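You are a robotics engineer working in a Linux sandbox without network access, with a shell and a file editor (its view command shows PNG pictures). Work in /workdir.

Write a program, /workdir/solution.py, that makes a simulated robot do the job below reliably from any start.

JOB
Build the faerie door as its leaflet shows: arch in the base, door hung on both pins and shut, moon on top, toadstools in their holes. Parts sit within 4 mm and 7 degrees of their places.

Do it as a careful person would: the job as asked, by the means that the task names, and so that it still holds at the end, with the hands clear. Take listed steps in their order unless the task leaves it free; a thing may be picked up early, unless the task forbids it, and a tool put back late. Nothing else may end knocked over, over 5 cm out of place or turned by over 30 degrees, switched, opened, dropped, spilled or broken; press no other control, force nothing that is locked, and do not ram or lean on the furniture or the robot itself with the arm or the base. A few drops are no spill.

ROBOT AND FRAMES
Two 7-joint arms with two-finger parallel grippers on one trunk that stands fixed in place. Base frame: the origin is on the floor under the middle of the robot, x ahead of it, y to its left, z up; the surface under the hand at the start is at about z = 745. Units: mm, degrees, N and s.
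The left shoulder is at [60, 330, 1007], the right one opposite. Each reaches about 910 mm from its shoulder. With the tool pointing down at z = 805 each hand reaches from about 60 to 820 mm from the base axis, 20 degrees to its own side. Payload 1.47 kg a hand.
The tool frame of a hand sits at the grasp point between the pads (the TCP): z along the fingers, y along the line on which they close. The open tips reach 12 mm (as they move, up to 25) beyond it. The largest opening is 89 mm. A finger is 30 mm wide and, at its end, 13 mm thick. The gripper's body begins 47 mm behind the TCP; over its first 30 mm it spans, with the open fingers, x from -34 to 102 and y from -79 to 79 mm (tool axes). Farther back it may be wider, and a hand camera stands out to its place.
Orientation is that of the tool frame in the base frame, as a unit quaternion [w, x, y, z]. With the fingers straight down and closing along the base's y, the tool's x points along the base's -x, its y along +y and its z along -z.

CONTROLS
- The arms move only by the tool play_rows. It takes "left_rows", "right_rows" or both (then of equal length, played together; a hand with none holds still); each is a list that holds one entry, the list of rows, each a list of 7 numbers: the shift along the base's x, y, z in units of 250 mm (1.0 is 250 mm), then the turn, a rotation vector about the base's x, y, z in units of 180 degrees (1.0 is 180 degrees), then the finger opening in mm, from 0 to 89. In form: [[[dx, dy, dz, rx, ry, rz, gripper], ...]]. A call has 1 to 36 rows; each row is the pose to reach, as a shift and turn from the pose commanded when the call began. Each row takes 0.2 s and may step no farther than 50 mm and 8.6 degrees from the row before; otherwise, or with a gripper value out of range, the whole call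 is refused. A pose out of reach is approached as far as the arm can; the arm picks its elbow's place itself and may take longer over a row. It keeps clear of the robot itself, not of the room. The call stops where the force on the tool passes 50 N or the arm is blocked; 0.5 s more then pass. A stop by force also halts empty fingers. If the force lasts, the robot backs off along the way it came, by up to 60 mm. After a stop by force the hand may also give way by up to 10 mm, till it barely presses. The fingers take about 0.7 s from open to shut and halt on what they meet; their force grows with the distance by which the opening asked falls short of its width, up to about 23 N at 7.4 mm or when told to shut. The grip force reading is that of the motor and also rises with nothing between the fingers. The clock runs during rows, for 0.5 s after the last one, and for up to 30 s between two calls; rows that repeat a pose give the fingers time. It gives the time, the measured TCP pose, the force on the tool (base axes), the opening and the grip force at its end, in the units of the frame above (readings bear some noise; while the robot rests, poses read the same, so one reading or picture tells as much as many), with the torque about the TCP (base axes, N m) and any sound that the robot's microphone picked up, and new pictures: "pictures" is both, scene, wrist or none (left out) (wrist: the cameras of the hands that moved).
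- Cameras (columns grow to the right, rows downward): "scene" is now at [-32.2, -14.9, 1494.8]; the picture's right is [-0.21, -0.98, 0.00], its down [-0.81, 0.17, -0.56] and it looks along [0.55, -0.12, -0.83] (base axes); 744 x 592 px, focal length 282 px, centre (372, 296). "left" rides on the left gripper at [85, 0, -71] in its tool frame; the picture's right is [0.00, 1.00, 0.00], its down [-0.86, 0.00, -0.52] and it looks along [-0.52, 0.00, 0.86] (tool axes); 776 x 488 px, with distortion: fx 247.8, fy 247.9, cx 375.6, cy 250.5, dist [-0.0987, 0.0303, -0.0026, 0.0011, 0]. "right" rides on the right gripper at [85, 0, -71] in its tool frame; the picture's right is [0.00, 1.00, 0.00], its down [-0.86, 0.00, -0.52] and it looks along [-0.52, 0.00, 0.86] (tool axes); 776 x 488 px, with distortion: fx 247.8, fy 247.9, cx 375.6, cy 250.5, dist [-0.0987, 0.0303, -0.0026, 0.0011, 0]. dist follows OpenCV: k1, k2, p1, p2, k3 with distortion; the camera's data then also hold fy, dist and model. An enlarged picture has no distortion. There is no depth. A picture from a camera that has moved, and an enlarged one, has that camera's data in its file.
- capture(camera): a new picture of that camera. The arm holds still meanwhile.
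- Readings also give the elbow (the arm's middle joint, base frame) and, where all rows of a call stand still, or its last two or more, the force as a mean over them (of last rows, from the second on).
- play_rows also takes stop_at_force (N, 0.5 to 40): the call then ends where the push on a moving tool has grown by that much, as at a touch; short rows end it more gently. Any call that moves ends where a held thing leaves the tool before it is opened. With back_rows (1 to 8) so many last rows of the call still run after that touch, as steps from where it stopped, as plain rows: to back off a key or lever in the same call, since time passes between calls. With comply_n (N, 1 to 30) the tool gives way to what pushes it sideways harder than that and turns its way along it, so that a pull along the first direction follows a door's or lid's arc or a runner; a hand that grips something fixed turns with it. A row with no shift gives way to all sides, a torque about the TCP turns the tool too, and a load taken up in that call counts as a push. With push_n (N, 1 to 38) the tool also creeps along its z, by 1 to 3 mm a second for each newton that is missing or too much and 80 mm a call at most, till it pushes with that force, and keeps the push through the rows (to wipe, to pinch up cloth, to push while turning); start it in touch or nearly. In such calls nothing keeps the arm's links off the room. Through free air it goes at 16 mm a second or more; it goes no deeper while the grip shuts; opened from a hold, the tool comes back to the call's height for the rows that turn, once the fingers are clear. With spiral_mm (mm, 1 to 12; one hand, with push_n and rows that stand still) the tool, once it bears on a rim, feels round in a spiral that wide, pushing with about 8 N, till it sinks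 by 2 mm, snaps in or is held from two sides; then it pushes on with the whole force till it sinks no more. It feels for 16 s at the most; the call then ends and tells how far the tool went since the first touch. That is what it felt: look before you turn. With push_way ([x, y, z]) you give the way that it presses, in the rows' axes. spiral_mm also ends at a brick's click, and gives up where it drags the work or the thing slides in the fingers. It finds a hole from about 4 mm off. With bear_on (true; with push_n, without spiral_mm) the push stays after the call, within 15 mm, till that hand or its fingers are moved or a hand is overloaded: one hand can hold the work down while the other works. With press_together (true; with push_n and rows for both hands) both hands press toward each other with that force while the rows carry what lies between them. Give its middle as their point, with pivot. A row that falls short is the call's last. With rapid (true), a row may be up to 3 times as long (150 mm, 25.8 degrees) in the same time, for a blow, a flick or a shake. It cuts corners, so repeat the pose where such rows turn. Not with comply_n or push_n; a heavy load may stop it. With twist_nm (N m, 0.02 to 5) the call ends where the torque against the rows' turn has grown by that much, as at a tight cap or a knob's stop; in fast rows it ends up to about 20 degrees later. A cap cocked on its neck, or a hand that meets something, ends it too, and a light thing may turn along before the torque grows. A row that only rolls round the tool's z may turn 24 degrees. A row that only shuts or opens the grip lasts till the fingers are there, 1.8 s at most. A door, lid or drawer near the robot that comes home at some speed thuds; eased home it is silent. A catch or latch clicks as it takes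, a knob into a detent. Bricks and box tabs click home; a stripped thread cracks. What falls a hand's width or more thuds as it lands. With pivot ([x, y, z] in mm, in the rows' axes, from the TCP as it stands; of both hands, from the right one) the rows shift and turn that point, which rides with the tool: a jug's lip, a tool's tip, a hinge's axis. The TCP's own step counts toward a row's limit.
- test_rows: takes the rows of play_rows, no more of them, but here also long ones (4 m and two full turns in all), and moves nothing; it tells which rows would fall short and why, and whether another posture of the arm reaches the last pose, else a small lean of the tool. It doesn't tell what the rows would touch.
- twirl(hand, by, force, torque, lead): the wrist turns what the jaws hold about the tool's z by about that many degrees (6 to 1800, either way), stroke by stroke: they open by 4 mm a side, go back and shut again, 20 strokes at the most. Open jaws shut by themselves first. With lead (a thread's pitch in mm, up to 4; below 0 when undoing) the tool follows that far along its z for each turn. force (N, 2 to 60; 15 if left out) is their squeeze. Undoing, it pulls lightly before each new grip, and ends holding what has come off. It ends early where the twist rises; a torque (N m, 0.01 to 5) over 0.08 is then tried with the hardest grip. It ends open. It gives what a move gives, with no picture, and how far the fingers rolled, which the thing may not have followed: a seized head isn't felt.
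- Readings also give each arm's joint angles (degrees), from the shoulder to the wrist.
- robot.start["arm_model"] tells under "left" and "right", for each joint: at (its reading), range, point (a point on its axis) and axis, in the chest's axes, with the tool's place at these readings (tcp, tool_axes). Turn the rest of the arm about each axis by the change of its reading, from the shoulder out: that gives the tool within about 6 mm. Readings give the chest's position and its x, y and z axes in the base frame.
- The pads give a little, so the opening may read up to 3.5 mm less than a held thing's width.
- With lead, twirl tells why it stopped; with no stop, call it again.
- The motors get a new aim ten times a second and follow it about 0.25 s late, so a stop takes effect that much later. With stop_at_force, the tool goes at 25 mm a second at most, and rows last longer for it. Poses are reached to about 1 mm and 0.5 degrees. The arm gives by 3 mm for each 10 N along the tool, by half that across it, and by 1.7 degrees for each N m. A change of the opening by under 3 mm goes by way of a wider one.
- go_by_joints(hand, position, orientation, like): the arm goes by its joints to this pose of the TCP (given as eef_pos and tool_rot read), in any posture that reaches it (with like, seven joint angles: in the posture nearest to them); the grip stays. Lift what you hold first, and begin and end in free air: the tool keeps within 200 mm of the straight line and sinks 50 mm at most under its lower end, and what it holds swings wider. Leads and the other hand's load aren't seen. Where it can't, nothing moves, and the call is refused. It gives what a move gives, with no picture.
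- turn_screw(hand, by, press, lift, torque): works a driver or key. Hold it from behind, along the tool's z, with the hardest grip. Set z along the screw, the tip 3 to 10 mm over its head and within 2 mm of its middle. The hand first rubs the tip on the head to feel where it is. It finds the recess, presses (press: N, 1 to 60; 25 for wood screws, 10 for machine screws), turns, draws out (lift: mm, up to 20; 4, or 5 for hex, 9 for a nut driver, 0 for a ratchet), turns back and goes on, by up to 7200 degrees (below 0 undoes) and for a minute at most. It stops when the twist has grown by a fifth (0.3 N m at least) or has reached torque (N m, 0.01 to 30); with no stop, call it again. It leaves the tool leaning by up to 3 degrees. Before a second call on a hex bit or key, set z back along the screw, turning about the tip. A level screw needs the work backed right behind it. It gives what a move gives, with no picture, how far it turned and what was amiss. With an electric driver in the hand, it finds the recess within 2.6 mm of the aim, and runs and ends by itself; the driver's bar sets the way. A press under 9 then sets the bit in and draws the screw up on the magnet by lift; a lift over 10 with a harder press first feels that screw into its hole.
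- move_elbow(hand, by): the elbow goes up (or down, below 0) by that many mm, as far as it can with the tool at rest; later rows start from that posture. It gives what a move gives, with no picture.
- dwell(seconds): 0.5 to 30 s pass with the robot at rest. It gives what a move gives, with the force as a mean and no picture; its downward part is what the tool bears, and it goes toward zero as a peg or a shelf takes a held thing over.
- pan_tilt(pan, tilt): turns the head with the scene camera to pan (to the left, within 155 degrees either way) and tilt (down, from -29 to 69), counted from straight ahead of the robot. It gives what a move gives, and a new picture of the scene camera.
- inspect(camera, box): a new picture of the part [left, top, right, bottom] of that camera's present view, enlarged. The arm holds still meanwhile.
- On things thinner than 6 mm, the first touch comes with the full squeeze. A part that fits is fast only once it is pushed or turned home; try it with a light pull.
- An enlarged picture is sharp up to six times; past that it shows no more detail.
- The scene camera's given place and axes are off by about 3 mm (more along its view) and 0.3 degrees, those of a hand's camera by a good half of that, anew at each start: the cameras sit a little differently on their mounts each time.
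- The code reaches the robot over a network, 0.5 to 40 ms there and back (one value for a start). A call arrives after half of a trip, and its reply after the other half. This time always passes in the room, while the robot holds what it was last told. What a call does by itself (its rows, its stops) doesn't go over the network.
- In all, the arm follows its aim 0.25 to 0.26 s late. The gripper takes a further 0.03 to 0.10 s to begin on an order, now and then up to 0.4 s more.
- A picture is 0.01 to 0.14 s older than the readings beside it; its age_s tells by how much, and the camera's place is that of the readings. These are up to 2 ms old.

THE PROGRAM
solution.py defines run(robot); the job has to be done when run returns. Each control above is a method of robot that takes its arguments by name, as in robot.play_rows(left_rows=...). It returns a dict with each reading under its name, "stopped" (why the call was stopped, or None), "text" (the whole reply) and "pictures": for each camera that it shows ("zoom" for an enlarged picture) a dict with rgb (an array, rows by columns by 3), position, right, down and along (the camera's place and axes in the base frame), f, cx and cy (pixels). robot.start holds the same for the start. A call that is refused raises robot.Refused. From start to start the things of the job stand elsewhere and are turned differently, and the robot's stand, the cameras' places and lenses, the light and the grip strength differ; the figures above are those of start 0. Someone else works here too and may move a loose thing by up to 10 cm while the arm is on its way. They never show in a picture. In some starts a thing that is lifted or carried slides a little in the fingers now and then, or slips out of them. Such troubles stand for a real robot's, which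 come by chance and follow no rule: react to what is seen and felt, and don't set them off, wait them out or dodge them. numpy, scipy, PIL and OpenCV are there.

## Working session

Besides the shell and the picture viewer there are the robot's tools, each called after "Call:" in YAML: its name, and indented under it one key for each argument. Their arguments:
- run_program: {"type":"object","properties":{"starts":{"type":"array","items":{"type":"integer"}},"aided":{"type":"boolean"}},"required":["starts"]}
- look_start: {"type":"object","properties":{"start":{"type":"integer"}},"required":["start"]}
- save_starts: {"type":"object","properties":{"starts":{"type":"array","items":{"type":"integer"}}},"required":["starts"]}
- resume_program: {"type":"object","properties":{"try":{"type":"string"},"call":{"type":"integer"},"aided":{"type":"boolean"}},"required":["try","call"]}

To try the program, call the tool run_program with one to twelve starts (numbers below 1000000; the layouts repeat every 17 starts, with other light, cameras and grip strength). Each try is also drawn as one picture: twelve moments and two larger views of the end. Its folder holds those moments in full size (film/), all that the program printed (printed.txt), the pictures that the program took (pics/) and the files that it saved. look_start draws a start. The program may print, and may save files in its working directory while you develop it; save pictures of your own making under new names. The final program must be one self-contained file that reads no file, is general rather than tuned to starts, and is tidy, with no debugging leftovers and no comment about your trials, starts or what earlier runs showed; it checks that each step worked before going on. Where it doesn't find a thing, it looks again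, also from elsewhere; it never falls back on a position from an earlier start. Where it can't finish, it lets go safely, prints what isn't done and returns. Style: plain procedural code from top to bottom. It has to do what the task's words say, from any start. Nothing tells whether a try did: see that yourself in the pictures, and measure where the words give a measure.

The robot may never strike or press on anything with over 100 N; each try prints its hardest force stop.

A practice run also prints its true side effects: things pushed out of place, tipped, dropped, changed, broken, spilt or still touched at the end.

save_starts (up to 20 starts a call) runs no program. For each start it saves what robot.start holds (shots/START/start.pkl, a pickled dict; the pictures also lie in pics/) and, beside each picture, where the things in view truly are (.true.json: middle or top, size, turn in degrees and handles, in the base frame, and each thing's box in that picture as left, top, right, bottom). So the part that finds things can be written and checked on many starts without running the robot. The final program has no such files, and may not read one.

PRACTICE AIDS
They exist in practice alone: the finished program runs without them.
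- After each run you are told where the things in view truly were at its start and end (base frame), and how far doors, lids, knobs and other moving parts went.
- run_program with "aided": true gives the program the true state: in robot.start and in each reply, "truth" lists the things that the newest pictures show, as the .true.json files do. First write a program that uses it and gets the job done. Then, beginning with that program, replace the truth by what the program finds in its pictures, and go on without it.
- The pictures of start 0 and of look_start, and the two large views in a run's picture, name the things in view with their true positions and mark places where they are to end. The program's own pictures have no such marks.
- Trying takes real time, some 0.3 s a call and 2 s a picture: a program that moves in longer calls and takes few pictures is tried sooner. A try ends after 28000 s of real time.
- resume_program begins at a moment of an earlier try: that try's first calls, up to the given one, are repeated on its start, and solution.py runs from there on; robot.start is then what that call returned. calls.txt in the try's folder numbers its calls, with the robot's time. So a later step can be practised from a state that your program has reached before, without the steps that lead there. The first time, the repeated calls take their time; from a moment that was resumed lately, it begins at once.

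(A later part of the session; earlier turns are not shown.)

Call:
run_program:
  starts: [45,46,47,48,49,50,51,52,53,54]

```text
start 45: the program ran to its end; ended at 531 s after 238 calls; force stops 0; side effects: none; picture: runs/025_start45/film.png
truly, at the start (base frame, mm): mossy base middle [480.0, -65.0, 768.0], turned -134.0 degrees; stone arch middle [484.0, 213.0, 835.0], turned -92.0 degrees; teal faerie door middle [376.0, 225.0, 810.0], turned -92.0 degrees; gold moon topper middle [307.0, 163.0, 772.0], turned -128.0 degrees; red toadstool middle [322.0, -233.0, 783.0], turned 139.0 degrees; purple toadstool middle [408.0, 138.0, 783.0], turned 166.0 degrees; purple t-shirt middle [431.0, -438.0, 783.0]; laundry tray middle [427.0, -430.0, 772.0], turned -90.0 degrees; faerie door project board middle [416.0, 85.0, 755.0], turned -92.0 degrees; door leaflet middle [731.0, 200.0, 878.0], turned -89.0 degrees; folded green t-shirt middle [407.0, 505.0, 776.0], turned -89.0 degrees; folded green t-shirt middle [417.0, 510.0, 755.0], turned -91.0 degrees
truly, at the end (base frame, mm): mossy base middle [480.0, -65.0, 768.0], turned -134.0 degrees; stone arch middle [498.0, -82.0, 848.0], turned -134.0 degrees; teal faerie door middle [496.0, -69.0, 842.0], turned -134.0 degrees; gold moon topper middle [502.0, -86.0, 938.0], turned -133.0 degrees; red toadstool middle [413.0, -96.0, 805.0], turned -137.0 degrees; purple toadstool middle [511.0, 8.0, 796.0], turned 168.0 degrees; purple t-shirt middle [431.0, -438.0, 783.0]; folded green t-shirt middle [407.0, 505.0, 776.0], turned -89.0 degrees; laundry tray middle [427.0, -430.0, 772.0], turned -90.0 degrees; folded green t-shirt middle [417.0, 510.0, 755.0], turned -91.0 degrees
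red: the red is not where it was
The faerie door is built.
calls 238 pics 94 clock 531.1 real 546

start 46: the program ran to its end; ended at 452 s after 202 calls; force stops 0; side effects: none; picture: runs/025_start46/film.png
truly, at the start (base frame, mm): mossy base middle [506.0, -314.0, 768.0], turned -147.0 degrees; stone arch middle [594.0, 11.0, 835.0], turned -97.0 degrees; teal faerie door middle [487.0, 33.0, 810.0], turned -97.0 degrees; gold moon topper middle [496.0, -68.0, 772.0], turned -113.0 degrees; red toadstool middle [346.0, -216.0, 783.0], turned 123.0 degrees; purple toadstool middle [378.0, -92.0, 783.0], turned 131.0 degrees; faerie door project board middle [514.0, -110.0, 755.0], turned -97.0 degrees; purple t-shirt middle [531.0, -588.0, 783.0]; laundry tray middle [527.0, -580.0, 772.0], turned -90.0 degrees
truly, at the end (base frame, mm): mossy base middle [506.0, -314.0, 768.0], turned -147.0 degrees; stone arch middle [520.0, -335.0, 848.0], turned -147.0 degrees; teal faerie door middle [520.0, -322.0, 842.0], turned -146.0 degrees; gold moon topper middle [523.0, -340.0, 938.0], turned -146.0 degrees; red toadstool middle [435.0, -329.0, 805.0], turned 150.0 degrees; purple toadstool middle [553.0, -250.0, 796.0], turned 132.0 degrees; folded green t-shirt middle [507.0, 356.0, 776.0], turned -89.0 degrees; folded green t-shirt middle [517.0, 360.0, 755.0], turned -91.0 degrees; sign letter a middle [387.0, 547.0, 751.0], turned -70.0 degrees
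The faerie door is built.
calls 202 pics 81 clock 452.0 real 466

start 47: the program ran to its end; ended at 722 s after 306 calls; force stops 0; side effects: none; picture: runs/025_start47/film.png
truly, at the start (base frame, mm): mossy base middle [481.0, -158.0, 768.0], turned 161.0 degrees; stone arch middle [513.0, 103.0, 835.0], turned -94.0 degrees; teal faerie door middle [405.0, 119.0, 810.0], turned -94.0 degrees; gold moon topper middle [620.0, 96.0, 763.0], turned -90.0 degrees; red toadstool middle [305.0, -9.0, 792.0], turned -121.0 degrees; purple toadstool middle [365.0, -344.0, 774.0], turned -115.0 degrees; faerie door project board middle [440.0, -22.0, 755.0], turned -94.0 degrees; folded green t-shirt middle [457.0, 405.0, 776.0], turned -89.0 degrees; folded green t-shirt middle [467.0, 410.0, 755.0], turned -91.0 degrees
truly, at the end (base frame, mm): mossy base middle [481.0, -158.0, 768.0], turned 161.0 degrees; stone arch middle [473.0, -181.0, 848.0], turned 161.0 degrees; teal faerie door middle [484.0, -174.0, 842.0], turned 161.0 degrees; gold moon topper middle [470.0, -188.0, 938.0], turned -19.0 degrees; red toadstool middle [425.0, -111.0, 805.0], turned -122.0 degrees; purple toadstool middle [560.0, -155.0, 796.0], turned -145.0 degrees; folded green t-shirt middle [457.0, 405.0, 776.0], turned -89.0 degrees; folded green t-shirt middle [467.0, 410.0, 755.0], turned -91.0 degrees
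purple: there is no way to move the purple
purple: there is no way to move the purple
purple: the purple is not where it was
The faerie door is built.
calls 306 pics 122 clock 721.9 real 778

start 48: the program ran to its end; ended at 722 s after 339 calls; force stops 0; side effects: none; picture: runs/025_start48/film.png
truly, at the start (base frame, mm): mossy base middle [544.0, -176.0, 768.0], turned -7.0 degrees; stone arch middle [480.0, 90.0, 835.0], turned -90.0 degrees; teal faerie door middle [372.0, 98.0, 810.0], turned -90.0 degrees; gold moon topper middle [251.0, -76.0, 763.0], turned 58.0 degrees; red toadstool middle [503.0, -50.0, 792.0], turned -34.0 degrees; purple toadstool middle [390.0, 16.0, 783.0], turned 121.0 degrees; faerie door project board middle [417.0, -40.0, 755.0], turned -90.0 degrees; door leaflet middle [732.0, 179.0, 878.0], turned -86.0 degrees; purple t-shirt middle [431.0, -538.0, 783.0]; folded green t-shirt middle [407.0, 405.0, 776.0], turned -89.0 degrees; laundry tray middle [427.0, -530.0, 772.0], turned -90.0 degrees; folded green t-shirt middle [417.0, 410.0, 755.0], turned -91.0 degrees
truly, at the end (base frame, mm): mossy base middle [544.0, -176.0, 768.0], turned -7.0 degrees; stone arch middle [548.0, -151.0, 848.0], turned -7.0 degrees; teal faerie door middle [539.0, -161.0, 842.0], turned -6.0 degrees; gold moon topper middle [548.0, -145.0, 938.0], turned -6.0 degrees; red toadstool middle [609.0, -211.0, 805.0], turned -43.0 degrees; purple toadstool middle [469.0, -196.0, 796.0], turned 132.0 degrees; folded green t-shirt middle [407.0, 405.0, 776.0], turned -89.0 degrees; folded green t-shirt middle [417.0, 410.0, 755.0], turned -91.0 degrees; purple t-shirt middle [431.0, -538.0, 783.0]
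moon: the moon left the fingers
The faerie door is built.
calls 339 pics 119 clock 722.1 real 718

start 49: the program ran to its end; ended at 543 s after 245 calls; force stops 0; side effects: none; picture: runs/025_start49/film.png
truly, at the start (base frame, mm): mossy base middle [489.0, -66.0, 768.0], turned -154.0 degrees; stone arch middle [488.0, 109.0, 835.0], turned -91.0 degrees; teal faerie door middle [380.0, 118.0, 810.0], turned -91.0 degrees; gold moon topper middle [262.0, 51.0, 763.0], turned 141.0 degrees; red toadstool middle [604.0, 148.0, 762.0], turned 98.0 degrees; purple toadstool middle [234.0, -173.0, 774.0], turned -16.0 degrees; faerie door project board middle [422.0, -20.0, 755.0], turned -91.0 degrees; folded green t-shirt middle [407.0, 455.0, 776.0], turned -89.0 degrees; folded green t-shirt middle [417.0, 460.0, 755.0], turned -91.0 degrees; door leaflet middle [738.0, 209.0, 878.0], turned -89.0 degrees
truly, at the end (base frame, mm): mossy base middle [488.0, -66.0, 768.0], turned -153.0 degrees; stone arch middle [498.0, -89.0, 848.0], turned -153.0 degrees; teal faerie door middle [500.0, -76.0, 842.0], turned -153.0 degrees; gold moon topper middle [501.0, -94.0, 938.0], turned -153.0 degrees; red toadstool middle [415.0, -73.0, 805.0], turned 109.0 degrees; purple toadstool middle [541.0, -7.0, 796.0], turned -13.0 degrees; folded green t-shirt middle [407.0, 455.0, 776.0], turned -89.0 degrees; folded green t-shirt middle [417.0, 460.0, 755.0], turned -91.0 degrees; purple t-shirt middle [431.0, -488.0, 783.0]; laundry tray middle [427.0, -480.0, 772.0], turned -90.0 degrees
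The faerie door is built.
calls 245 pics 94 clock 543.3 real 567

start 50: the program ran to its end; ended at 505 s after 242 calls; force stops 0; side effects: none; picture: runs/025_start50/film.png
truly, at the start (base frame, mm): mossy base middle [511.0, -66.0, 768.0], turned -172.0 degrees; stone arch middle [478.0, 102.0, 835.0], turned -90.0 degrees; teal faerie door middle [370.0, 111.0, 810.0], turned -90.0 degrees; gold moon topper middle [345.0, -332.0, 763.0], turned -19.0 degrees; red toadstool middle [302.0, -32.0, 792.0], turned 170.0 degrees; purple toadstool middle [236.0, -282.0, 774.0], turned 96.0 degrees; folded green t-shirt middle [407.0, 405.0, 776.0], turned -89.0 degrees; faerie door project board middle [414.0, -27.0, 755.0], turned -90.0 degrees; folded green t-shirt middle [417.0, 410.0, 755.0], turned -91.0 degrees; door leaflet middle [745.0, 173.0, 878.0], turned -90.0 degrees; purple t-shirt middle [431.0, -538.0, 783.0]
truly, at the end (base frame, mm): mossy base middle [511.0, -66.0, 768.0], turned -172.0 degrees; stone arch middle [513.0, -90.0, 848.0], turned -172.0 degrees; teal faerie door middle [519.0, -79.0, 842.0], turned -171.0 degrees; gold moon topper middle [513.0, -97.0, 938.0], turned 9.0 degrees; red toadstool middle [439.0, -49.0, 805.0], turned 173.0 degrees; purple toadstool middle [580.0, -27.0, 796.0], turned 96.0 degrees; folded green t-shirt middle [407.0, 405.0, 776.0], turned -89.0 degrees; folded green t-shirt middle [417.0, 410.0, 755.0], turned -91.0 degrees; purple t-shirt middle [431.0, -538.0, 783.0]
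The faerie door is built.
calls 242 pics 94 clock 505.4 real 511

start 51: the program ran to its end; ended at 525 s after 223 calls; force stops 0; side effects: none; picture: runs/025_start51/film.png
truly, at the start (base frame, mm): mossy base middle [449.0, -344.0, 768.0], turned -12.0 degrees; stone arch middle [502.0, -11.0, 835.0], turned -98.0 degrees; teal faerie door middle [396.0, 12.0, 810.0], turned -98.0 degrees; gold moon topper middle [492.0, -106.0, 772.0], turned -176.0 degrees; red toadstool middle [359.0, -208.0, 792.0], turned 141.0 degrees; purple toadstool middle [344.0, -21.0, 783.0], turned -62.0 degrees; faerie door project board middle [420.0, -131.0, 755.0], turned -98.0 degrees; purple t-shirt middle [431.0, -588.0, 783.0]; laundry tray middle [427.0, -580.0, 772.0], turned -90.0 degrees; door leaflet middle [715.0, 87.0, 878.0], turned -90.0 degrees
truly, at the end (base frame, mm): mossy base middle [449.0, -344.0, 768.0], turned -12.0 degrees; stone arch middle [454.0, -320.0, 848.0], turned -12.0 degrees; teal faerie door middle [444.0, -329.0, 842.0], turned -12.0 degrees; gold moon topper middle [456.0, -313.0, 938.0], turned 168.0 degrees; red toadstool middle [511.0, -385.0, 805.0], turned 135.0 degrees; purple toadstool middle [371.0, -357.0, 796.0], turned -64.0 degrees; folded green t-shirt middle [407.0, 355.0, 776.0], turned -89.0 degrees; folded green t-shirt middle [417.0, 359.0, 755.0], turned -91.0 degrees; half moon middle [372.0, 553.0, 751.0], turned -65.0 degrees
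The faerie door is built.
calls 223 pics 88 clock 525.0 real 541

start 52: the program ran to its end; ended at 491 s after 226 calls; force stops 0; side effects: none; picture: runs/025_start52/film.png
truly, at the start (base frame, mm): mossy base middle [437.0, -92.0, 768.0], turned -81.0 degrees; stone arch middle [490.0, 109.0, 835.0], turned -90.0 degrees; teal faerie door middle [382.0, 118.0, 810.0], turned -90.0 degrees; gold moon topper middle [247.0, -91.0, 763.0], turned 95.0 degrees; red toadstool middle [327.0, 129.0, 792.0], turned -171.0 degrees; purple toadstool middle [435.0, -266.0, 774.0], turned -134.0 degrees; faerie door project board middle [426.0, -20.0, 755.0], turned -90.0 degrees; purple t-shirt middle [431.0, -488.0, 783.0]; laundry tray middle [427.0, -480.0, 772.0], turned -90.0 degrees; folded green t-shirt middle [407.0, 455.0, 776.0], turned -89.0 degrees; folded green t-shirt middle [417.0, 460.0, 755.0], turned -91.0 degrees; door leaflet middle [727.0, 261.0, 878.0], turned -84.0 degrees
truly, at the end (base frame, mm): mossy base middle [437.0, -92.0, 768.0], turned -81.0 degrees; stone arch middle [462.0, -89.0, 848.0], turned -81.0 degrees; teal faerie door middle [450.0, -83.0, 842.0], turned -80.0 degrees; gold moon topper middle [468.0, -88.0, 938.0], turned 99.0 degrees; red toadstool middle [421.0, -164.0, 805.0], turned -165.0 degrees; purple toadstool middle [397.0, -24.0, 796.0], turned -135.0 degrees; folded green t-shirt middle [407.0, 455.0, 776.0], turned -89.0 degrees; folded green t-shirt middle [417.0, 460.0, 755.0], turned -91.0 degrees; purple t-shirt middle [431.0, -488.0, 783.0]; laundry tray middle [427.0, -480.0, 772.0], turned -90.0 degrees
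The faerie door is built.
calls 226 pics 92 clock 490.6 real 501

start 53: the program ran to its end; ended at 491 s after 218 calls; force stops 0; side effects: none; picture: runs/025_start53/film.png
truly, at the start (base frame, mm): mossy base middle [494.0, -282.0, 768.0], turned -96.0 degrees; stone arch middle [539.0, -56.0, 835.0], turned -96.0 degrees; teal faerie door middle [432.0, -36.0, 810.0], turned -96.0 degrees; gold moon topper middle [594.0, -32.0, 772.0], turned 75.0 degrees; red toadstool middle [315.0, -289.0, 792.0], turned 171.0 degrees; purple toadstool middle [614.0, -152.0, 774.0], turned -153.0 degrees; faerie door project board middle [461.0, -178.0, 755.0], turned -96.0 degrees; door leaflet middle [786.0, 27.0, 878.0], turned -93.0 degrees; folded green t-shirt middle [457.0, 305.0, 776.0], turned -89.0 degrees; purple t-shirt middle [481.0, -638.0, 783.0]; folded green t-shirt middle [467.0, 309.0, 755.0], turned -91.0 degrees; laundry tray middle [477.0, -630.0, 772.0], turned -90.0 degrees
truly, at the end (base frame, mm): mossy base middle [494.0, -282.0, 768.0], turned -96.0 degrees; stone arch middle [518.0, -285.0, 848.0], turned -96.0 degrees; teal faerie door middle [509.0, -276.0, 842.0], turned -96.0 degrees; gold moon topper middle [525.0, -285.0, 938.0], turned 84.0 degrees; red toadstool middle [460.0, -348.0, 805.0], turned 165.0 degrees; purple toadstool middle [474.0, -205.0, 796.0], turned -151.0 degrees; folded green t-shirt middle [457.0, 305.0, 776.0], turned -89.0 degrees; folded green t-shirt middle [467.0, 309.0, 755.0], turned -91.0 degrees; half moon middle [422.0, 503.0, 751.0], turned -65.0 degrees; sign letter a middle [337.0, 497.0, 751.0], turned -70.0 degrees
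The faerie door is built.
calls 218 pics 89 clock 490.5 real 497

start 54: the program ran to its end; ended at 488 s after 226 calls; force stops 0; side effects: none; picture: runs/025_start54/film.png
truly, at the start (base frame, mm): mossy base middle [504.0, -144.0, 768.0], turned 127.0 degrees; stone arch middle [486.0, 98.0, 835.0], turned -90.0 degrees; teal faerie door middle [378.0, 105.0, 810.0], turned -90.0 degrees; gold moon topper middle [235.0, -71.0, 763.0], turned 49.0 degrees; red toadstool middle [326.0, -48.0, 792.0], turned 18.0 degrees; purple toadstool middle [311.0, 36.0, 783.0], turned 171.0 degrees; faerie door project board middle [424.0, -32.0, 755.0], turned -90.0 degrees; door leaflet middle [737.0, 160.0, 878.0], turned -90.0 degrees; folded green t-shirt middle [407.0, 405.0, 776.0], turned -89.0 degrees; purple t-shirt middle [431.0, -538.0, 783.0]; folded green t-shirt middle [417.0, 410.0, 755.0], turned -91.0 degrees; laundry tray middle [427.0, -530.0, 772.0], turned -90.0 degrees
truly, at the end (base frame, mm): mossy base middle [504.0, -144.0, 768.0], turned 127.0 degrees; stone arch middle [484.0, -158.0, 848.0], turned 127.0 degrees; teal faerie door middle [497.0, -158.0, 842.0], turned 127.0 degrees; gold moon topper middle [479.0, -163.0, 938.0], turned 127.0 degrees; red toadstool middle [485.0, -73.0, 805.0], turned 17.0 degrees; purple toadstool middle [571.0, -186.0, 796.0], turned 173.0 degrees; folded green t-shirt middle [407.0, 405.0, 776.0], turned -89.0 degrees; folded green t-shirt middle [417.0, 410.0, 755.0], turned -91.0 degrees; purple t-shirt middle [431.0, -538.0, 783.0]
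The faerie door is built.
calls 226 pics 82 clock 487.9 real 518
```

```bash
cd /workdir && python3 dev/stat.py 025 | head -80; ls runs | tail -15; wc -l dev/src/*
```

```text
025_start45 survey |arch:l(0,0,0) ok[3.2] |door:l(0,0,0) slid(16mm,1d) ok[2.2] shut_door |moon:r(2,0,0) slid(4mm,2d) ok[2.6] |red:l(0,10,0) !!the red is not where it was |red:r(0,-70,0) ok[2.6] |purple:l(0,0,0) ok[2.4] left[]
025_start46 survey |arch:r(0,0,0) ok[2.4] |door:r(0,0,0) ok[3.2] shut_door |moon:r(2,0,180) ok[1.9] |red:r(0,10,0) slid(3mm,2d) ok[2.5] |purple:r(0,0,180) ok[3.] left[]
025_start47 survey |arch:l(0,0,0) MISS[14.6] ok[2.3] |door:r(0,0,0) ok[3.1] shut_door |moon:l(2,0,180) ok[2.9] |red:r(0,0,180) ok[2.6] !!there is no way to move the purple !!there is no way to move the purple |purple:r(0,10,180) !!the purple is not where it was |purple:r(1,-130,0) toboard ok[2.3] |purple:r(0,-40,0) MISS[17.1] ok[16.8 S-15.] left[]
025_start48 survey |arch:r(0,0,0) slid(6mm,0d) ok[2.8] |door:r(0,0,0) slid(5mm,0d) ok[3.3] shut_door |moon:l(1,0,0) !!the moon left the fingers survey |red:l(0,0,180) toboard ok[3.5] |moon:l(1,-20,0) ok[2.8] |red:r(0,10,180) ok[1.9] |purple:r(0,0,0) MISS[14.5] ok[2.5] left[door] left[]
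025_start49 survey |arch:l(0,0,0) ok[2.5] |door:l(0,0,0) ok[2.9] shut_door |moon:r(2,0,180) ok[2.] |red:r(1,-80,180) ok[14.1 1.9] |purple:l(0,0,180) slid(4mm,2d) MISS[17.3] ok[15.5 S-13.6] left[]
025_start50 survey |arch:l(0,0,0) slid(6mm,0d) ok[1.8] |door:l(0,0,0) ok[2.8] shut_door |moon:r(2,20,0) MISS[11.3] ok[2.] |red:r(0,0,0) ok[2.2] |purple:l(0,0,180) slid(3mm,3d) ok[2.2] left[]
025_start51 survey |arch:r(0,0,0) ok[3.1] |door:r(0,0,0) ok[2.9] shut_door |moon:r(2,0,0) ok[2.2] |red:r(0,-10,0) ok[2.9] |purple:r(0,10,180) slid(4mm,5d) ok[2.9] left[]
025_start52 survey |arch:l(0,0,0) ok[2.5] |door:l(0,0,0) ok[2.9] shut_door |moon:l(2,0,180) ok[2.3] |red:r(0,0,0) slid(3mm,2d) MISS[15.6] ok[3.1] |purple:r(0,0,0) ok[2.9] left[]
025_start53 survey |arch:r(0,0,0) MISS[16.2] ok[2.4] |door:r(0,0,0) ok[2.8] shut_door |moon:r(2,0,0) ok[2.2] |red:r(0,-10,0) ok[2.7] |purple:r(0,0,0) slid(3mm,3d) ok[2.9] left[]
025_start54 survey |arch:l(0,0,0) ok[2.6] |door:r(0,0,0) slid(3mm,1d) ok[3.] shut_door |moon:l(1,0,180) ok[2.8] |red:r(0,0,0) ok[2.4] |purple:r(0,0,180) ok[14.4 2.1] left[]
023_start19
024_start18
024_start19
024_start24
024_start29
025_start45
025_start46
025_start47
025_start48
025_start49
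025_start50
025_start51
025_start52
025_start53
025_start54
  166 dev/src/10_geometry.py
  122 dev/src/20_shapes.py
  262 dev/src/30_vision.py
  283 dev/src/40_arms.py
  376 dev/src/50_looking.py
  286 dev/src/60_planning.py
  326 dev/src/70_job.py
  105 dev/src/90_dev.py
 1926 total
```

```bash
cd /workdir && cat runs/025_start47/log.txt | cut -c1-220 | tail -120; cat runs/025_start47/printed.txt
```

```text
222  651s    measure purple [#88,#89] <365.7,-345.6,842.9 yaw131.6 z(-0.010,0.009,-1.00)> sure 0.00 moved [2.2 0.6] 
222  651s    search purple -> [<402.7,-362.8,798.5 yaw-40.6 z(0.391,-0.244,-0.89)>,0.86] (0.2s)
223  653s    play r 9 <434.3,-395.6,877.8 yaw-60.0 z(-0.129,0.224,-0.97)> e [ 0.1 -0.5 -0.4] 0.6 F [ 0.   0.6 -0.4] w 88.1 q [-12  -2  -3 134  12  59  38]   
225  657s    play r 19 <442.7,-363.8,877.8 yaw30.0 z(-0.224,-0.129,-0.97)> e [-0.3  0.5  0.3] 0.2 F [-0.6  0.   0.8] w 88.1 q [ -4   0   4 130  -9  62 -26]   
226  657s    measure purple [#90,#91] <402.7,-362.9,798.8 yaw-40.5 z(0.388,-0.241,-0.89)> sure 0.60 moved [0.3 0.3] 
226  658s    measure purple [#90,#91] <442.0,-386.8,713.7 yaw-40.8 z(-0.429,0.255,0.87)> sure 0.38 moved [2.3 2.6] 
226  658s   locate -> True
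227  660s    play r 16 <524.2,-336.3,1019.8 yaw60.0 z(-0.129,-0.224,-0.97)> e [ 2.2 -0.8  0.4] 0.3 F [ 0.4  0.  -0.3] w 88.1 q [ -1   4   7 102 -13  82 -52]   
229  665s    play r 35 <396.3,-370.7,1019.8 yaw150.0 z(0.224,-0.129,-0.97)> e [-0.5  1.7 -0.4] 0.4 F [-0.4 -0.3 -0.1] w 88.1 q [   5  -39   -6  146  -13   60 -144]   
230  666s    search_flat tray -> [<477.2,-528.6,745.0 yaw-89.9 z(-0.000,-0.000,1.00)>,0.35] (0.2s)
230  666s    plan_move purple -> None (0.2s)
230  666s    plan_move purple -> None (0.2s)
230  667s    plan_move purple -> None (0.2s)
230  667s    plan_move purple -> None (0.2s)
230  667s    plan_move purple -> None (0.2s)
230  669s    plan_move purple -> [right,grasp(1, -130, 0)c20<0.0,13.5,10.7 yaw-90.0 z(0.000,-0.766,0.64)>,goal(board<-34.6,-49.8,27.0 yaw0.0 z(0.000,-1.000,0.00)>)] (2.3s)
230  669s   next_move purple -> [purple,right,grasp(1, -130, 0)c20<0.0,13.5,10.7 yaw-90.0 z(0.000,-0.766,0.64)>,goal(board<-34.6,-49.8,27.0 yaw0.0 z(0.000,-1.000,0.00)>)] (11.9s)
230  669s   take right purple grasp(1, -130, 0)c20<0.0,13.5,10.7 yaw-90.0 z(0.000,-0.766,0.64)> 
231  673s    play r 20 <431.9,-381.0,836.9 yaw148.1 z(-0.330,0.205,-0.92)> e [-0.7 -1.5 -0.1] 0.2 F [ 0.7 -0.1  0.6] w 24.2 q [   6   10  -19  126   12   66 -168]   
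232  674s    measure purple [#94] <402.8,-363.2,798.8 yaw58.2 z(0.388,-0.241,-0.89)> sure 0.87 moved [0.4 0. ] 
233  674s    play r 1 <428.6,-379.3,827.7 yaw148.2 z(-0.330,0.205,-0.92)> e [-0.  -0.1 -0.1] 0.5 F [-0.3  0.5 -0.2] w 24.2 q [   6   11  -19  127   12   65 -168]   
234  675s    play r 1 <428.6,-379.3,827.7 yaw148.2 z(-0.330,0.205,-0.92)> e [0.2 0.1 0.5] 0.2 F [-0.4  0.6 -0.7] w 24.2 q [   6   11  -19  127   12   65 -168]   
235  676s    play r 9 <417.1,-372.1,795.4 yaw148.2 z(-0.330,0.205,-0.92)> e [-1.  -0.1 -0.6] 0.3 F [-0.1 -0.5  0.1] w 24.2 q [   7   13  -18  132   14   58 -169] 4  
236  676s    play r 1 <417.1,-372.1,795.4 yaw148.2 z(-0.330,0.205,-0.92)> e [ 0.  -0.1  0.7] 0.3 F [-0.1  0.7  0.3] w 24.2 q [   7   13  -18  132   14   59 -169] 4  
237  678s    play r 6 <417.1,-372.2,796.1 yaw148.0 z(-0.328,0.202,-0.92)> e [-0.1  0.   0. ] 0.0 F [ 0.  -0.4  0.1] w 10.6 q [   7   13  -18  132   14   59 -169]   
238  679s    play r 11 <417.0,-372.2,821.1 yaw148.0 z(-0.328,0.202,-0.92)> e [0.6 0.7 0. ] 0.0 F [-0.3  0.5 -0.1] w 10.6 q [   7    9  -18  131   12   62 -167]   
238  679s   put right goal(board<-34.6,-49.8,27.0 yaw0.0 z(0.000,-1.000,0.00)>) 
241  694s    play r 89 <382.7,17.4,807.8 yaw-3.7 z(-0.641,0.041,-0.77)> e [-0.7 -1.3 -0.6] 0.3 F [-0.2  0.5 -0.8] w 10.6 q [35 36  0 96 24 82 28]   
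242  695s    measure board [#95] <440.0,-21.2,745.0 yaw-93.9 z(-0.000,0.000,1.00)> sure 0.47 moved [0.3 0.2] 
242  695s    measure board [#95] <440.0,-21.2,745.0 yaw-93.9 z(-0.000,0.000,1.00)> sure 0.47 moved [0.3 0.2] 
242  695s    line_up right goal(board<-34.6,-49.8,27.0 yaw0.0 z(0.000,-1.000,0.00)>) 
245  698s     hold purple #96 [0.46, 0.66] shift [ 0.3  0.8 -0.2] turn [ 0.4 -0.2  0.4] [0.6, 0.6] 
246  699s     play r 5 <382.3,18.1,789.8 yaw-3.3 z(-0.639,0.037,-0.77)> e [0.9 0.6 0.4] 0.4 F [ 0.3 -0.3  0. ] w 10.6 q [35 39  0 95 24 80 28] 5  
247  699s     play r 1 <382.3,18.1,789.8 yaw-3.3 z(-0.639,0.037,-0.77)> e [ 0.4  0.3 -0. ] 0.7 F [0.7 1.  0. ] w 10.6 q [35 39  0 94 24 81 28] 5  
248  700s     play r 1 <382.3,18.1,789.8 yaw-3.3 z(-0.639,0.037,-0.77)> e [0.1 0.3 0.4] 0.1 F [ 0.1  0.2 -0.1] w 10.6 q [35 38  0 95 24 80 28] 5  
248  700s    lower right goal(board<-34.6,-49.8,27.0 yaw0.0 z(0.000,-1.000,0.00)>) False 
249  701s     play r 5 <382.3,18.1,783.3 yaw-3.3 z(-0.639,0.037,-0.77)> e [-0.4  0.5  2.3] 0.1 F [ 0.5  0.  -0.1] w 10.6 q [36 39  0 95 24 79 28] 3 ose now lies on the row's line, as far along as the tool got 
249  701s    lower -> True
249  701s    let_go right 
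250  702s     play r 6 <381.9,18.6,785.6 yaw-3.3 z(-0.637,0.037,-0.77)> e [0. 0. 0.] 0.0 F [-0.2 -0.4  0.4] w 24.2 q [36 39  0 95 24 79 28]   
251  703s     play r 9 <410.3,16.9,819.9 yaw-3.3 z(-0.637,0.037,-0.77)> e [-0.4 -0.9  0.4] 0.0 F [0.  0.8 0.2] w 24.2 q [34 40  0 88 23 86 29]   
251  703s   locate purple 
252  705s    play r 18 <362.4,31.7,895.4 yaw30.0 z(-0.224,-0.129,-0.97)> e [ 1.1 -0.8 -0.3] 0.2 F [0.  0.1 0.9] w 88.6 q [ 44  16   4 107   4  71  16]   
254  708s    play r 22 <330.5,40.1,895.4 yaw120.0 z(0.129,-0.224,-0.97)> e [-0.4  1.2 -0.8] 0.2 F [-0.2  0.1  0.1] w 88.6 q [ 46   9  15 119 -17  62 -50]   
255  709s    measure purple [#99,#100] <395.3,19.3,758.2 yaw-93.3 z(-0.963,0.052,0.27)> sure 0.65 moved [14.1 15.6] 
255  709s    measure purple [#99,#100] <301.5,21.8,781.5 yaw-89.1 z(0.980,0.013,-0.20)> sure 0.20 moved [12.3 12.5] 
255  709s   locate -> True
255  710s    plan_move purple -> None (0.5s)
255  711s    plan_move purple -> [right,grasp(0, -40, 0)c2<0.0,9.0,58.7 yaw90.0 z(0.000,-0.643,-0.77)>,goal(base<-73.9,-28.0,13.0 yaw-140.0 z(0.000,0.000,1.00)>)] (1.3s)
255  711s   next_move purple -> [purple,right,grasp(0, -40, 0)c2<0.0,9.0,58.7 yaw90.0 z(0.000,-0.643,-0.77)>,goal(base<-73.9,-28.0,13.0 yaw-140.0 z(0.000,0.000,1.00)>)] (1.8s)
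255  711s   take right purple grasp(0, -40, 0)c2<0.0,9.0,58.7 yaw90.0 z(0.000,-0.643,-0.77)> 
257  715s    play r 43 <315.7,23.6,819.6 yaw-3.1 z(0.567,-0.031,-0.82)> e [-0.3  0.9 -0.2] 0.3 F [-0.4  0.2  0.3] w 50.0 q [ 55   6   8 142 -65  36 122]   
258  716s    measure purple [#101] <395.2,19.9,758.2 yaw-93.0 z(-0.963,0.051,0.27)> sure 0.58 moved [0.6 0.1] 
259  717s    play r 1 <321.3,23.7,811.3 yaw-3.0 z(0.567,-0.030,-0.82)> e [ 0.1 -1.1 -0.5] 0.4 F [-0.1  0.4  0.3] w 50.0 q [ 55   7   8 142 -67  35 124]   
260  717s    play r 1 <321.3,23.7,811.3 yaw-3.0 z(0.567,-0.030,-0.82)> e [-0.1 -0.1  0.4] 0.3 F [-0.1 -0.1  0.8] w 50.0 q [ 55   7   8 142 -67  35 124]   
261  718s    play r 9 <341.1,22.7,782.5 yaw-3.0 z(0.567,-0.030,-0.82)> e [-0.9  0.1 -0.9] 0.3 F [-0.3  0.4 -0.4] w 50.0 q [ 54  14   6 139 -74  33 129] 4  
262  718s    play r 1 <341.1,22.7,782.5 yaw-3.0 z(0.567,-0.030,-0.82)> e [ 0.5 -0.   0.2] 0.3 F [-0.2 -0.5  0.6] w 50.0 q [ 54  14   6 139 -74  33 129] 4  
263  720s    play r 6 <341.6,22.7,782.7 yaw-3.3 z(0.565,-0.031,-0.82)> e [ 0.  -0.1  0.4] 0.4 F [-0.1 -0.8 -0.4] w 34.7 q [ 54  14   6 139 -74  33 128]   
264  721s    play r 11 <341.6,22.6,808.1 yaw-2.8 z(0.566,-0.033,-0.82)> e [0.3 0.2 0.3] 0.0 F [-0.1 -1.  -0.5] w 34.7 q [ 53   9   7 140 -69  34 123]   
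264  721s   put right goal(base<-73.9,-28.0,13.0 yaw-140.0 z(0.000,0.000,1.00)>) 
266  730s    play r 62 <556.1,-145.4,862.4 yaw111.1 z(0.232,-0.600,-0.77)> e [ 0.  -0.7 -0.6] 0.3 F [ 0.5 -0.2  0.5] w 34.7 q [ 36  26  -1 106 -42  67 -52]   
267  731s    measure base [#102] <481.1,-157.5,754.1 yaw161.1 z(-0.000,0.000,1.00)> sure 0.84 moved [0.8 0. ] 
267  731s    measure base [#102] <481.1,-157.5,754.1 yaw161.1 z(-0.000,0.000,1.00)> sure 0.84 moved [0.8 0. ] 
267  731s    line_up right goal(base<-73.9,-28.0,13.0 yaw-140.0 z(0.000,0.000,1.00)>) 
270  733s     hold purple #103 [0.86, 0.71] shift [-1.  -0.4  1.5] turn [ 0.1 -0.6 -0.1] [0.68, 0.68] 
271  734s     play r 5 <556.4,-144.9,845.1 yaw111.0 z(0.230,-0.592,-0.77)> e [ 0.4  1.1 -0.3] 0.2 F [ 0.2 -0.4 -0.7] w 34.7 q [ 36  27  -1 106 -42  65 -52] 5  
272  735s     play r 1 <556.4,-144.9,845.1 yaw111.0 z(0.230,-0.592,-0.77)> e [ 0.6 -0.5  0.2] 0.2 F [ 0.5  0.6 -0.6] w 34.7 q [ 36  27  -1 106 -43  65 -52] 5  
273  735s     play r 1 <556.4,-144.9,845.1 yaw111.0 z(0.230,-0.592,-0.77)> e [-1.2  0.4  0.3] 0.6 F [0.6 0.1 0.1] w 34.7 q [ 36  27  -1 106 -42  65 -52] 5  
273  735s    lower right goal(base<-73.9,-28.0,13.0 yaw-140.0 z(0.000,0.000,1.00)>) False 
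274  736s     play r 15 <556.4,-144.9,823.6 yaw111.0 z(0.230,-0.592,-0.77)> e [-0.8  0.5 17.1] 0.5 F [ 0.5 -0.1  0.3] w 34.7 q [ 36  28  -1 106 -42  64 -51] 3 ose now lies on the row's line, as far along as the tool got 
275  737s     measure base [#106] <481.4,-157.4,754.2 yaw161.1 z(-0.000,0.000,1.00)> sure 0.81 moved [0.3 0. ] 
275  737s     measure base [#106] <481.4,-157.4,754.2 yaw161.1 z(-0.000,0.000,1.00)> sure 0.81 moved [0.3 0. ] 
278  740s     hold purple #107 [0.83, 0.7] shift [ 0.1 -0.  -0.1] turn [ 0.  -0.1 -0. ] [0.55, 0.55, 0.55] 
278  740s    lower -> False
279  741s    play r 9 <556.8,-144.9,855.1 yaw111.0 z(0.229,-0.591,-0.77)> e [-0.1  0.6  0.1] 0.3 F [ 0.5  0.  -0.8] w 34.7 q [ 36  26  -1 106 -42  66 -52]   
280  742s    measure base [#110] <481.4,-157.4,754.2 yaw161.1 z(-0.000,0.000,1.00)> sure 0.82 moved [0.1 0. ] 
280  742s    measure base [#110] <481.4,-157.4,754.2 yaw161.1 z(-0.000,0.000,1.00)> sure 0.82 moved [0.1 0. ] 
280  742s    line_up right goal(base<-73.9,-28.0,13.0 yaw-140.0 z(0.000,0.000,1.00)>) 
283  745s     hold purple #111 [0.85, 0.71] shift [-0.1  0.   0.1] turn [-0. -0.  0.] [0.65, 0.65] 
284  745s     play r 3 <556.8,-144.8,845.2 yaw111.1 z(0.229,-0.590,-0.77)> e [ 0.4 -0.6 -0.5] 0.3 F [-0.4  0.5 -0.7] w 34.7 q [ 36  27  -1 106 -43  65 -52] 5  
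285  746s     play r 1 <556.8,-144.8,845.2 yaw111.1 z(0.229,-0.590,-0.77)> e [ 0.6 -0.7  0.4] 0.3 F [ 0.  -0.1  0. ] w 34.7 q [ 35  27  -1 106 -42  65 -52] 5  
286  747s     play r 1 <556.8,-144.8,845.2 yaw111.1 z(0.229,-0.590,-0.77)> e [-1.   0.6  0.1] 0.2 F [ 0.2 -0.6 -0.1] w 34.7 q [ 35  27  -1 106 -42  65 -52] 5  
286  747s    lower right goal(base<-73.9,-28.0,13.0 yaw-140.0 z(0.000,0.000,1.00)>) True 
287  748s     play r 15 <556.8,-144.8,823.7 yaw111.1 z(0.229,-0.590,-0.77)> e [-0.8  0.8 16.8] 0.2 F [-0.2 -0.6  0.6] w 34.7 q [ 35  28  -1 106 -42  64 -51] 3 ose now lies on the row's line, as far along as the tool got 
288  754s     play r 2 <556.0,-144.0,840.5 yaw111.0 z(0.230,-0.587,-0.78)> e [  2.2  -3.2 -15. ] 0.8 F [-0.7  0.5  0. ] w 34.7 q [ 35  30  -1 106 -43  64 -50]  d from two sides SPIRAL
289  755s     measure base [#114] <481.3,-156.9,754.1 yaw160.9 z(-0.000,0.000,1.00)> sure 0.79 moved [0.5 0.2] 
289  755s     measure base [#114] <481.3,-156.9,754.1 yaw160.9 z(-0.000,0.000,1.00)> sure 0.79 moved [0.5 0.2] 
292  757s     hold purple #115 [0.82, 0.68] shift [-0.1 -0.1 -0.1] turn [ 0.1  0.6 -0.1] [0.53, 0.53, 0.43] 
292  757s    lower -> True
292  757s    let_go right 
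293  759s     play r 6 <558.2,-147.2,825.5 yaw111.3 z(0.220,-0.597,-0.77)> e [0.1 0.  0. ] 0.0 F [ 0.6 -0.8  0.4] w 48.2 q [ 35  30  -1 106 -43  64 -51]   
294  760s     play r 9 <548.6,-121.3,859.0 yaw111.3 z(0.220,-0.597,-0.77)> e [ 0.6 -0.1  0.1] 0.0 F [-0.5  0.1  0.2] w 48.2 q [ 37  28   1 102 -41  69 -52]   
294  760s   locate purple 
295  761s    play r 12 <562.2,-134.2,940.3 yaw90.0 z(-0.000,-0.259,-0.97)> e [-0.4  0.8  0.9] 0.3 F [ 0.2 -0.6 -0.6] w 88.8 q [ 25  19   2  96 -15  72 -58]   
297  764s    play r 24 <585.6,-157.3,940.3 yaw-0.0 z(-0.259,0.000,-0.97)> e [ 0.1 -0.5 -0.9] 0.1 F [-0.2  0.3 -0.5] w 88.8 q [22 30 -8 79  8 86 13]   
298  765s    measure base [#118,#119] <481.5,-156.7,754.1 yaw161.0 z(-0.000,0.000,1.00)> sure 0.74 moved [0.3 0.1] 
298  765s    measure base [#118,#119] <481.5,-156.7,754.1 yaw161.0 z(-0.000,0.000,1.00)> sure 0.74 moved [0.3 0.1] 
298  765s    measure purple [#118,#119] <560.8,-154.3,766.7 yaw20.8 z(-0.006,-0.000,1.00)> sure 0.81 moved [3.2 1.1] 
298  765s    measure purple [#118,#119] <559.7,-156.0,863.2 yaw21.0 z(0.016,0.034,-1.00)> sure 0.53 moved [3.7 2.5] 
298  765s   locate -> True
298  765s  fit_part -> True
298  765s  unfinished 
299  767s   play r 12 <547.7,-231.3,989.0 yaw-30.0 z(-0.433,0.250,-0.87)> e [-1. -0.  0.] 0.2 F [-0.3  0.   0. ] w 88.8 q [ 13  26 -13  79  21 102  29]   
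301  771s   play r 29 <471.5,-275.4,989.0 yaw-90.0 z(0.000,0.500,-0.87)> e [ 1.5  0.1 -0.1] 0.3 F [ 0.2  0.1 -0.4] w 88.8 q [ 12 -10 -18 127  29  68  72]   
303  775s   play r 36 <395.1,-231.5,989.0 yaw-150.0 z(0.433,0.250,-0.87)> e [-0.9 -0.5  0. ] 0.4 F [-0.5  0.2 -0.7] w 88.8 q [  4 -48   9 162  26  39 145]   
304  775s   measure base [#120,#121,#122] <481.3,-157.3,754.2 yaw161.2 z(-0.000,0.000,1.00)> sure 0.64 moved [0.6 0.2] 
304  776s   measure base [#120,#121,#122] <481.3,-157.3,754.2 yaw161.2 z(-0.000,0.000,1.00)> sure 0.64 moved [0.6 0.2] 
304  776s   measure arch [#120,#121,#122] <470.9,-187.6,767.6 yaw161.1 z(0.000,0.001,1.00)> sure 0.76 moved [0.6 0.3] 
304  776s   measure door [#120,#121,#122] <475.4,-175.9,785.7 yaw161.4 z(-0.016,-0.000,1.00)> sure 0.58 moved [0.8 0.4] 
304  776s   door_angle -> -0.29 (0.0s)
304  776s   measure moon [#120,#121,#122] <470.4,-187.6,920.5 yaw-19.1 z(0.003,-0.005,1.00)> sure 0.72 moved [0.2 0.3] 
304  776s   measure red [#120,#121,#122] <422.7,-114.0,767.0 yaw-159.0 z(0.027,0.045,1.00)> sure 0.61 moved [4.  3.2] 
304  776s   measure purple [#120,#121,#122] <559.9,-156.6,766.5 yaw20.8 z(0.007,0.041,1.00)> sure 0.71 moved [2.4 2.5] 
304  776s  unfinished -> []
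305  777s  play r 4 <382.9,-238.7,1011.5 yaw-149.9 z(0.433,0.257,-0.86)> e [-0.   0.2  0.2] 0.0 F [-0.8 -0.6  0.5] w 88.8 q [  3 -52   7 160  23  45 146]   
306  778s  END arch <0.0,32.0,13.4 yaw-0.1 z(-0.000,-0.001,1.00)>
306  778s  END door <-0.5,-12.5,18.1 yaw0.3 z(0.015,0.007,1.00)>
306  778s  END moon <0.5,0.4,152.9 yaw179.8 z(-0.004,0.005,1.00)>
306  778s  END red <69.4,-22.1,12.8 yaw39.8 z(-0.011,-0.051,1.00)>
306  778s  END purple <-74.2,-26.1,12.4 yaw-140.4 z(0.006,-0.041,1.00)>
purple: there is no way to move the purple
purple: there is no way to move the purple
purple: the purple is not where it was
The faerie door is built.
calls 306 pics 122 clock 721.9 real 778
```

```bash
cd /workdir && cat runs/025_start47/log.txt | cut -c1-230 | grep -n -i "purple" | head -70
```

```text
38: 39  106s   search purple -> [<360.0,-337.2,746.4 yaw11.4 z(0.074,-0.092,0.99)>,0.55] (2.5s)
237:189  431s  fit_part purple 
238:189  431s   locate purple 
241:193  443s    measure purple [#75,#76] <365.0,-344.1,744.4 yaw11.6 z(-0.003,0.006,1.00)> sure 0.71 moved [8.7 7.1] 
242:193  443s    measure purple [#75,#76] <362.8,-343.0,841.0 yaw11.2 z(0.042,-0.016,-1.00)> sure 0.51 moved [6.  9.1] 
247:198  461s    plan_move purple -> None (5.0s)
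248:198  466s    plan_move purple -> None (5.1s)
249:198  472s    plan_move purple -> None (6.5s)
250:198  478s    plan_move purple -> None (5.6s)
251:198  484s    plan_move purple -> None (5.9s)
252:198  490s    plan_move purple -> None (5.9s)
253:198  494s    plan_move purple -> None (3.6s)
254:198  498s    plan_move purple -> None (4.5s)
255:198  502s    plan_move purple -> None (3.6s)
256:198  508s    plan_move purple -> None (5.9s)
257:198  512s    plan_move purple -> None (4.0s)
258:198  517s    plan_move purple -> None (5.6s)
259:198  517s    !! next_move there is no way to move the purple
261:198  517s   locate purple 
264:202  541s    measure purple [#79,#80] <365.1,-344.4,744.9 yaw11.6 z(-0.002,0.008,1.00)> sure 0.70 moved [0.6 0.2] 
265:202  541s    measure purple [#79,#80] <363.9,-341.7,841.7 yaw11.7 z(0.023,-0.048,-1.00)> sure 0.53 moved [2.1 2.7] 
270:207  557s    plan_move purple -> None (2.8s)
271:207  560s    plan_move purple -> None (3.4s)
272:207  566s    plan_move purple -> None (5.4s)
273:207  570s    plan_move purple -> None (4.4s)
274:207  576s    plan_move purple -> None (5.8s)
275:207  580s    plan_move purple -> None (3.8s)
276:207  583s    plan_move purple -> None (3.0s)
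277:207  587s    plan_move purple -> None (4.2s)
278:207  590s    plan_move purple -> None (3.0s)
279:207  593s    plan_move purple -> None (3.7s)
280:207  597s    plan_move purple -> None (3.3s)
281:207  602s    plan_move purple -> None (5.3s)
282:207  602s    !! next_move there is no way to move the purple
284:207  602s   locate purple 
287:211  625s    measure purple [#83,#84] <364.5,-343.6,744.8 yaw11.6 z(0.001,-0.002,1.00)> sure 0.66 moved [1.  0.6] 
288:211  625s    measure purple [#83,#84] <363.7,-347.3,841.7 yaw11.5 z(0.019,0.077,-1.00)> sure 0.49 moved [4.1 5. ] 
293:215  635s    plan_move purple -> [right,grasp(0, 10, 180)c0<0.0,-1.4,55.8 yaw-90.0 z(0.000,0.174,-0.98)>,goal(base<-73.9,-28.0,13.0 yaw20.0 z(0.000,0.000,1.00)>)] (1.8s)
294:215  635s   next_move purple -> [purple,right,grasp(0, 10, 180)c0<0.0,-1.4,55.8 yaw-90.0 z(0.000,0.174,-0.98)>,goal(base<-73.9,-28.0,13.0 yaw20.0 z(0.000,0.000,1.00)>)] (10.5s)
295:215  635s   take right purple grasp(0, 10, 180)c0<0.0,-1.4,55.8 yaw-90.0 z(0.000,0.174,-0.98)> 
298:217  642s    measure purple [#87] <364.5,-343.6,744.8 yaw131.6 z(0.001,-0.002,1.00)> sure 0.00 moved [0. 0.] 
299:217  642s    !! take the purple is not where it was
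302:218  644s   locate purple 
305:222  651s    measure purple [#88,#89] <364.7,-344.9,745.3 yaw131.5 z(-0.000,0.001,1.00)> sure 0.00 moved [1.4 0.2] 
306:222  651s    measure purple [#88,#89] <365.7,-345.6,842.9 yaw131.6 z(-0.010,0.009,-1.00)> sure 0.00 moved [2.2 0.6] 
307:222  651s    search purple -> [<402.7,-362.8,798.5 yaw-40.6 z(0.391,-0.244,-0.89)>,0.86] (0.2s)
310:226  657s    measure purple [#90,#91] <402.7,-362.9,798.8 yaw-40.5 z(0.388,-0.241,-0.89)> sure 0.60 moved [0.3 0.3] 
311:226  658s    measure purple [#90,#91] <442.0,-386.8,713.7 yaw-40.8 z(-0.429,0.255,0.87)> sure 0.38 moved [2.3 2.6] 
316:230  666s    plan_move purple -> None (0.2s)
317:230  666s    plan_move purple -> None (0.2s)
318:230  667s    plan_move purple -> None (0.2s)
319:230  667s    plan_move purple -> None (0.2s)
320:230  667s    plan_move purple -> None (0.2s)
321:230  669s    plan_move purple -> [right,grasp(1, -130, 0)c20<0.0,13.5,10.7 yaw-90.0 z(0.000,-0.766,0.64)>,goal(board<-34.6,-49.8,27.0 yaw0.0 z(0.000,-1.000,0.00)>)] (2.3s)
322:230  669s   next_move purple -> [purple,right,grasp(1, -130, 0)c20<0.0,13.5,10.7 yaw-90.0 z(0.000,-0.766,0.64)>,goal(board<-34.6,-49.8,27.0 yaw0.0 z(0.000,-1.000,0.00)>)] (11.9s)
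323:230  669s   take right purple grasp(1, -130, 0)c20<0.0,13.5,10.7 yaw-90.0 z(0.000,-0.766,0.64)> 
325:232  674s    measure purple [#94] <402.8,-363.2,798.8 yaw58.2 z(0.388,-0.241,-0.89)> sure 0.87 moved [0.4 0. ] 
337:245  698s     hold purple #96 [0.46, 0.66] shift [ 0.3  0.8 -0.2] turn [ 0.4 -0.2  0.4] [0.6, 0.6] 
347:251  703s   locate purple 
350:255  709s    measure purple [#99,#100] <395.3,19.3,758.2 yaw-93.3 z(-0.963,0.052,0.27)> sure 0.65 moved [14.1 15.6] 
351:255  709s    measure purple [#99,#100] <301.5,21.8,781.5 yaw-89.1 z(0.980,0.013,-0.20)> sure 0.20 moved [12.3 12.5] 
353:255  710s    plan_move purple -> None (0.5s)
354:255  711s    plan_move purple -> [right,grasp(0, -40, 0)c2<0.0,9.0,58.7 yaw90.0 z(0.000,-0.643,-0.77)>,goal(base<-73.9,-28.0,13.0 yaw-140.0 z(0.000,0.000,1.00)>)] (1.3s)
355:255  711s   next_move purple -> [purple,right,grasp(0, -40, 0)c2<0.0,9.0,58.7 yaw90.0 z(0.000,-0.643,-0.77)>,goal(base<-73.9,-28.0,13.0 yaw-140.0 z(0.000,0.000,1.00)>)] (1.8s)
356:255  711s   take right purple grasp(0, -40, 0)c2<0.0,9.0,58.7 yaw90.0 z(0.000,-0.643,-0.77)> 
358:258  716s    measure purple [#101] <395.2,19.9,758.2 yaw-93.0 z(-0.963,0.051,0.27)> sure 0.58 moved [0.6 0.1] 
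370:270  733s     hold purple #103 [0.86, 0.71] shift [-1.  -0.4  1.5] turn [ 0.1 -0.6 -0.1] [0.68, 0.68] 
378:278  740s     hold purple #107 [0.83, 0.7] shift [ 0.1 -0.  -0.1] turn [ 0.  -0.1 -0. ] [0.55, 0.55, 0.55] 
384:283  745s     hold purple #111 [0.85, 0.71] shift [-0.1  0.   0.1] turn [-0. -0.  0.] [0.65, 0.65] 
393:292  757s     hold purple #115 [0.82, 0.68] shift [-0.1 -0.1 -0.1] turn [ 0.1  0.6 -0.1] [0.53, 0.53, 0.43] 
```

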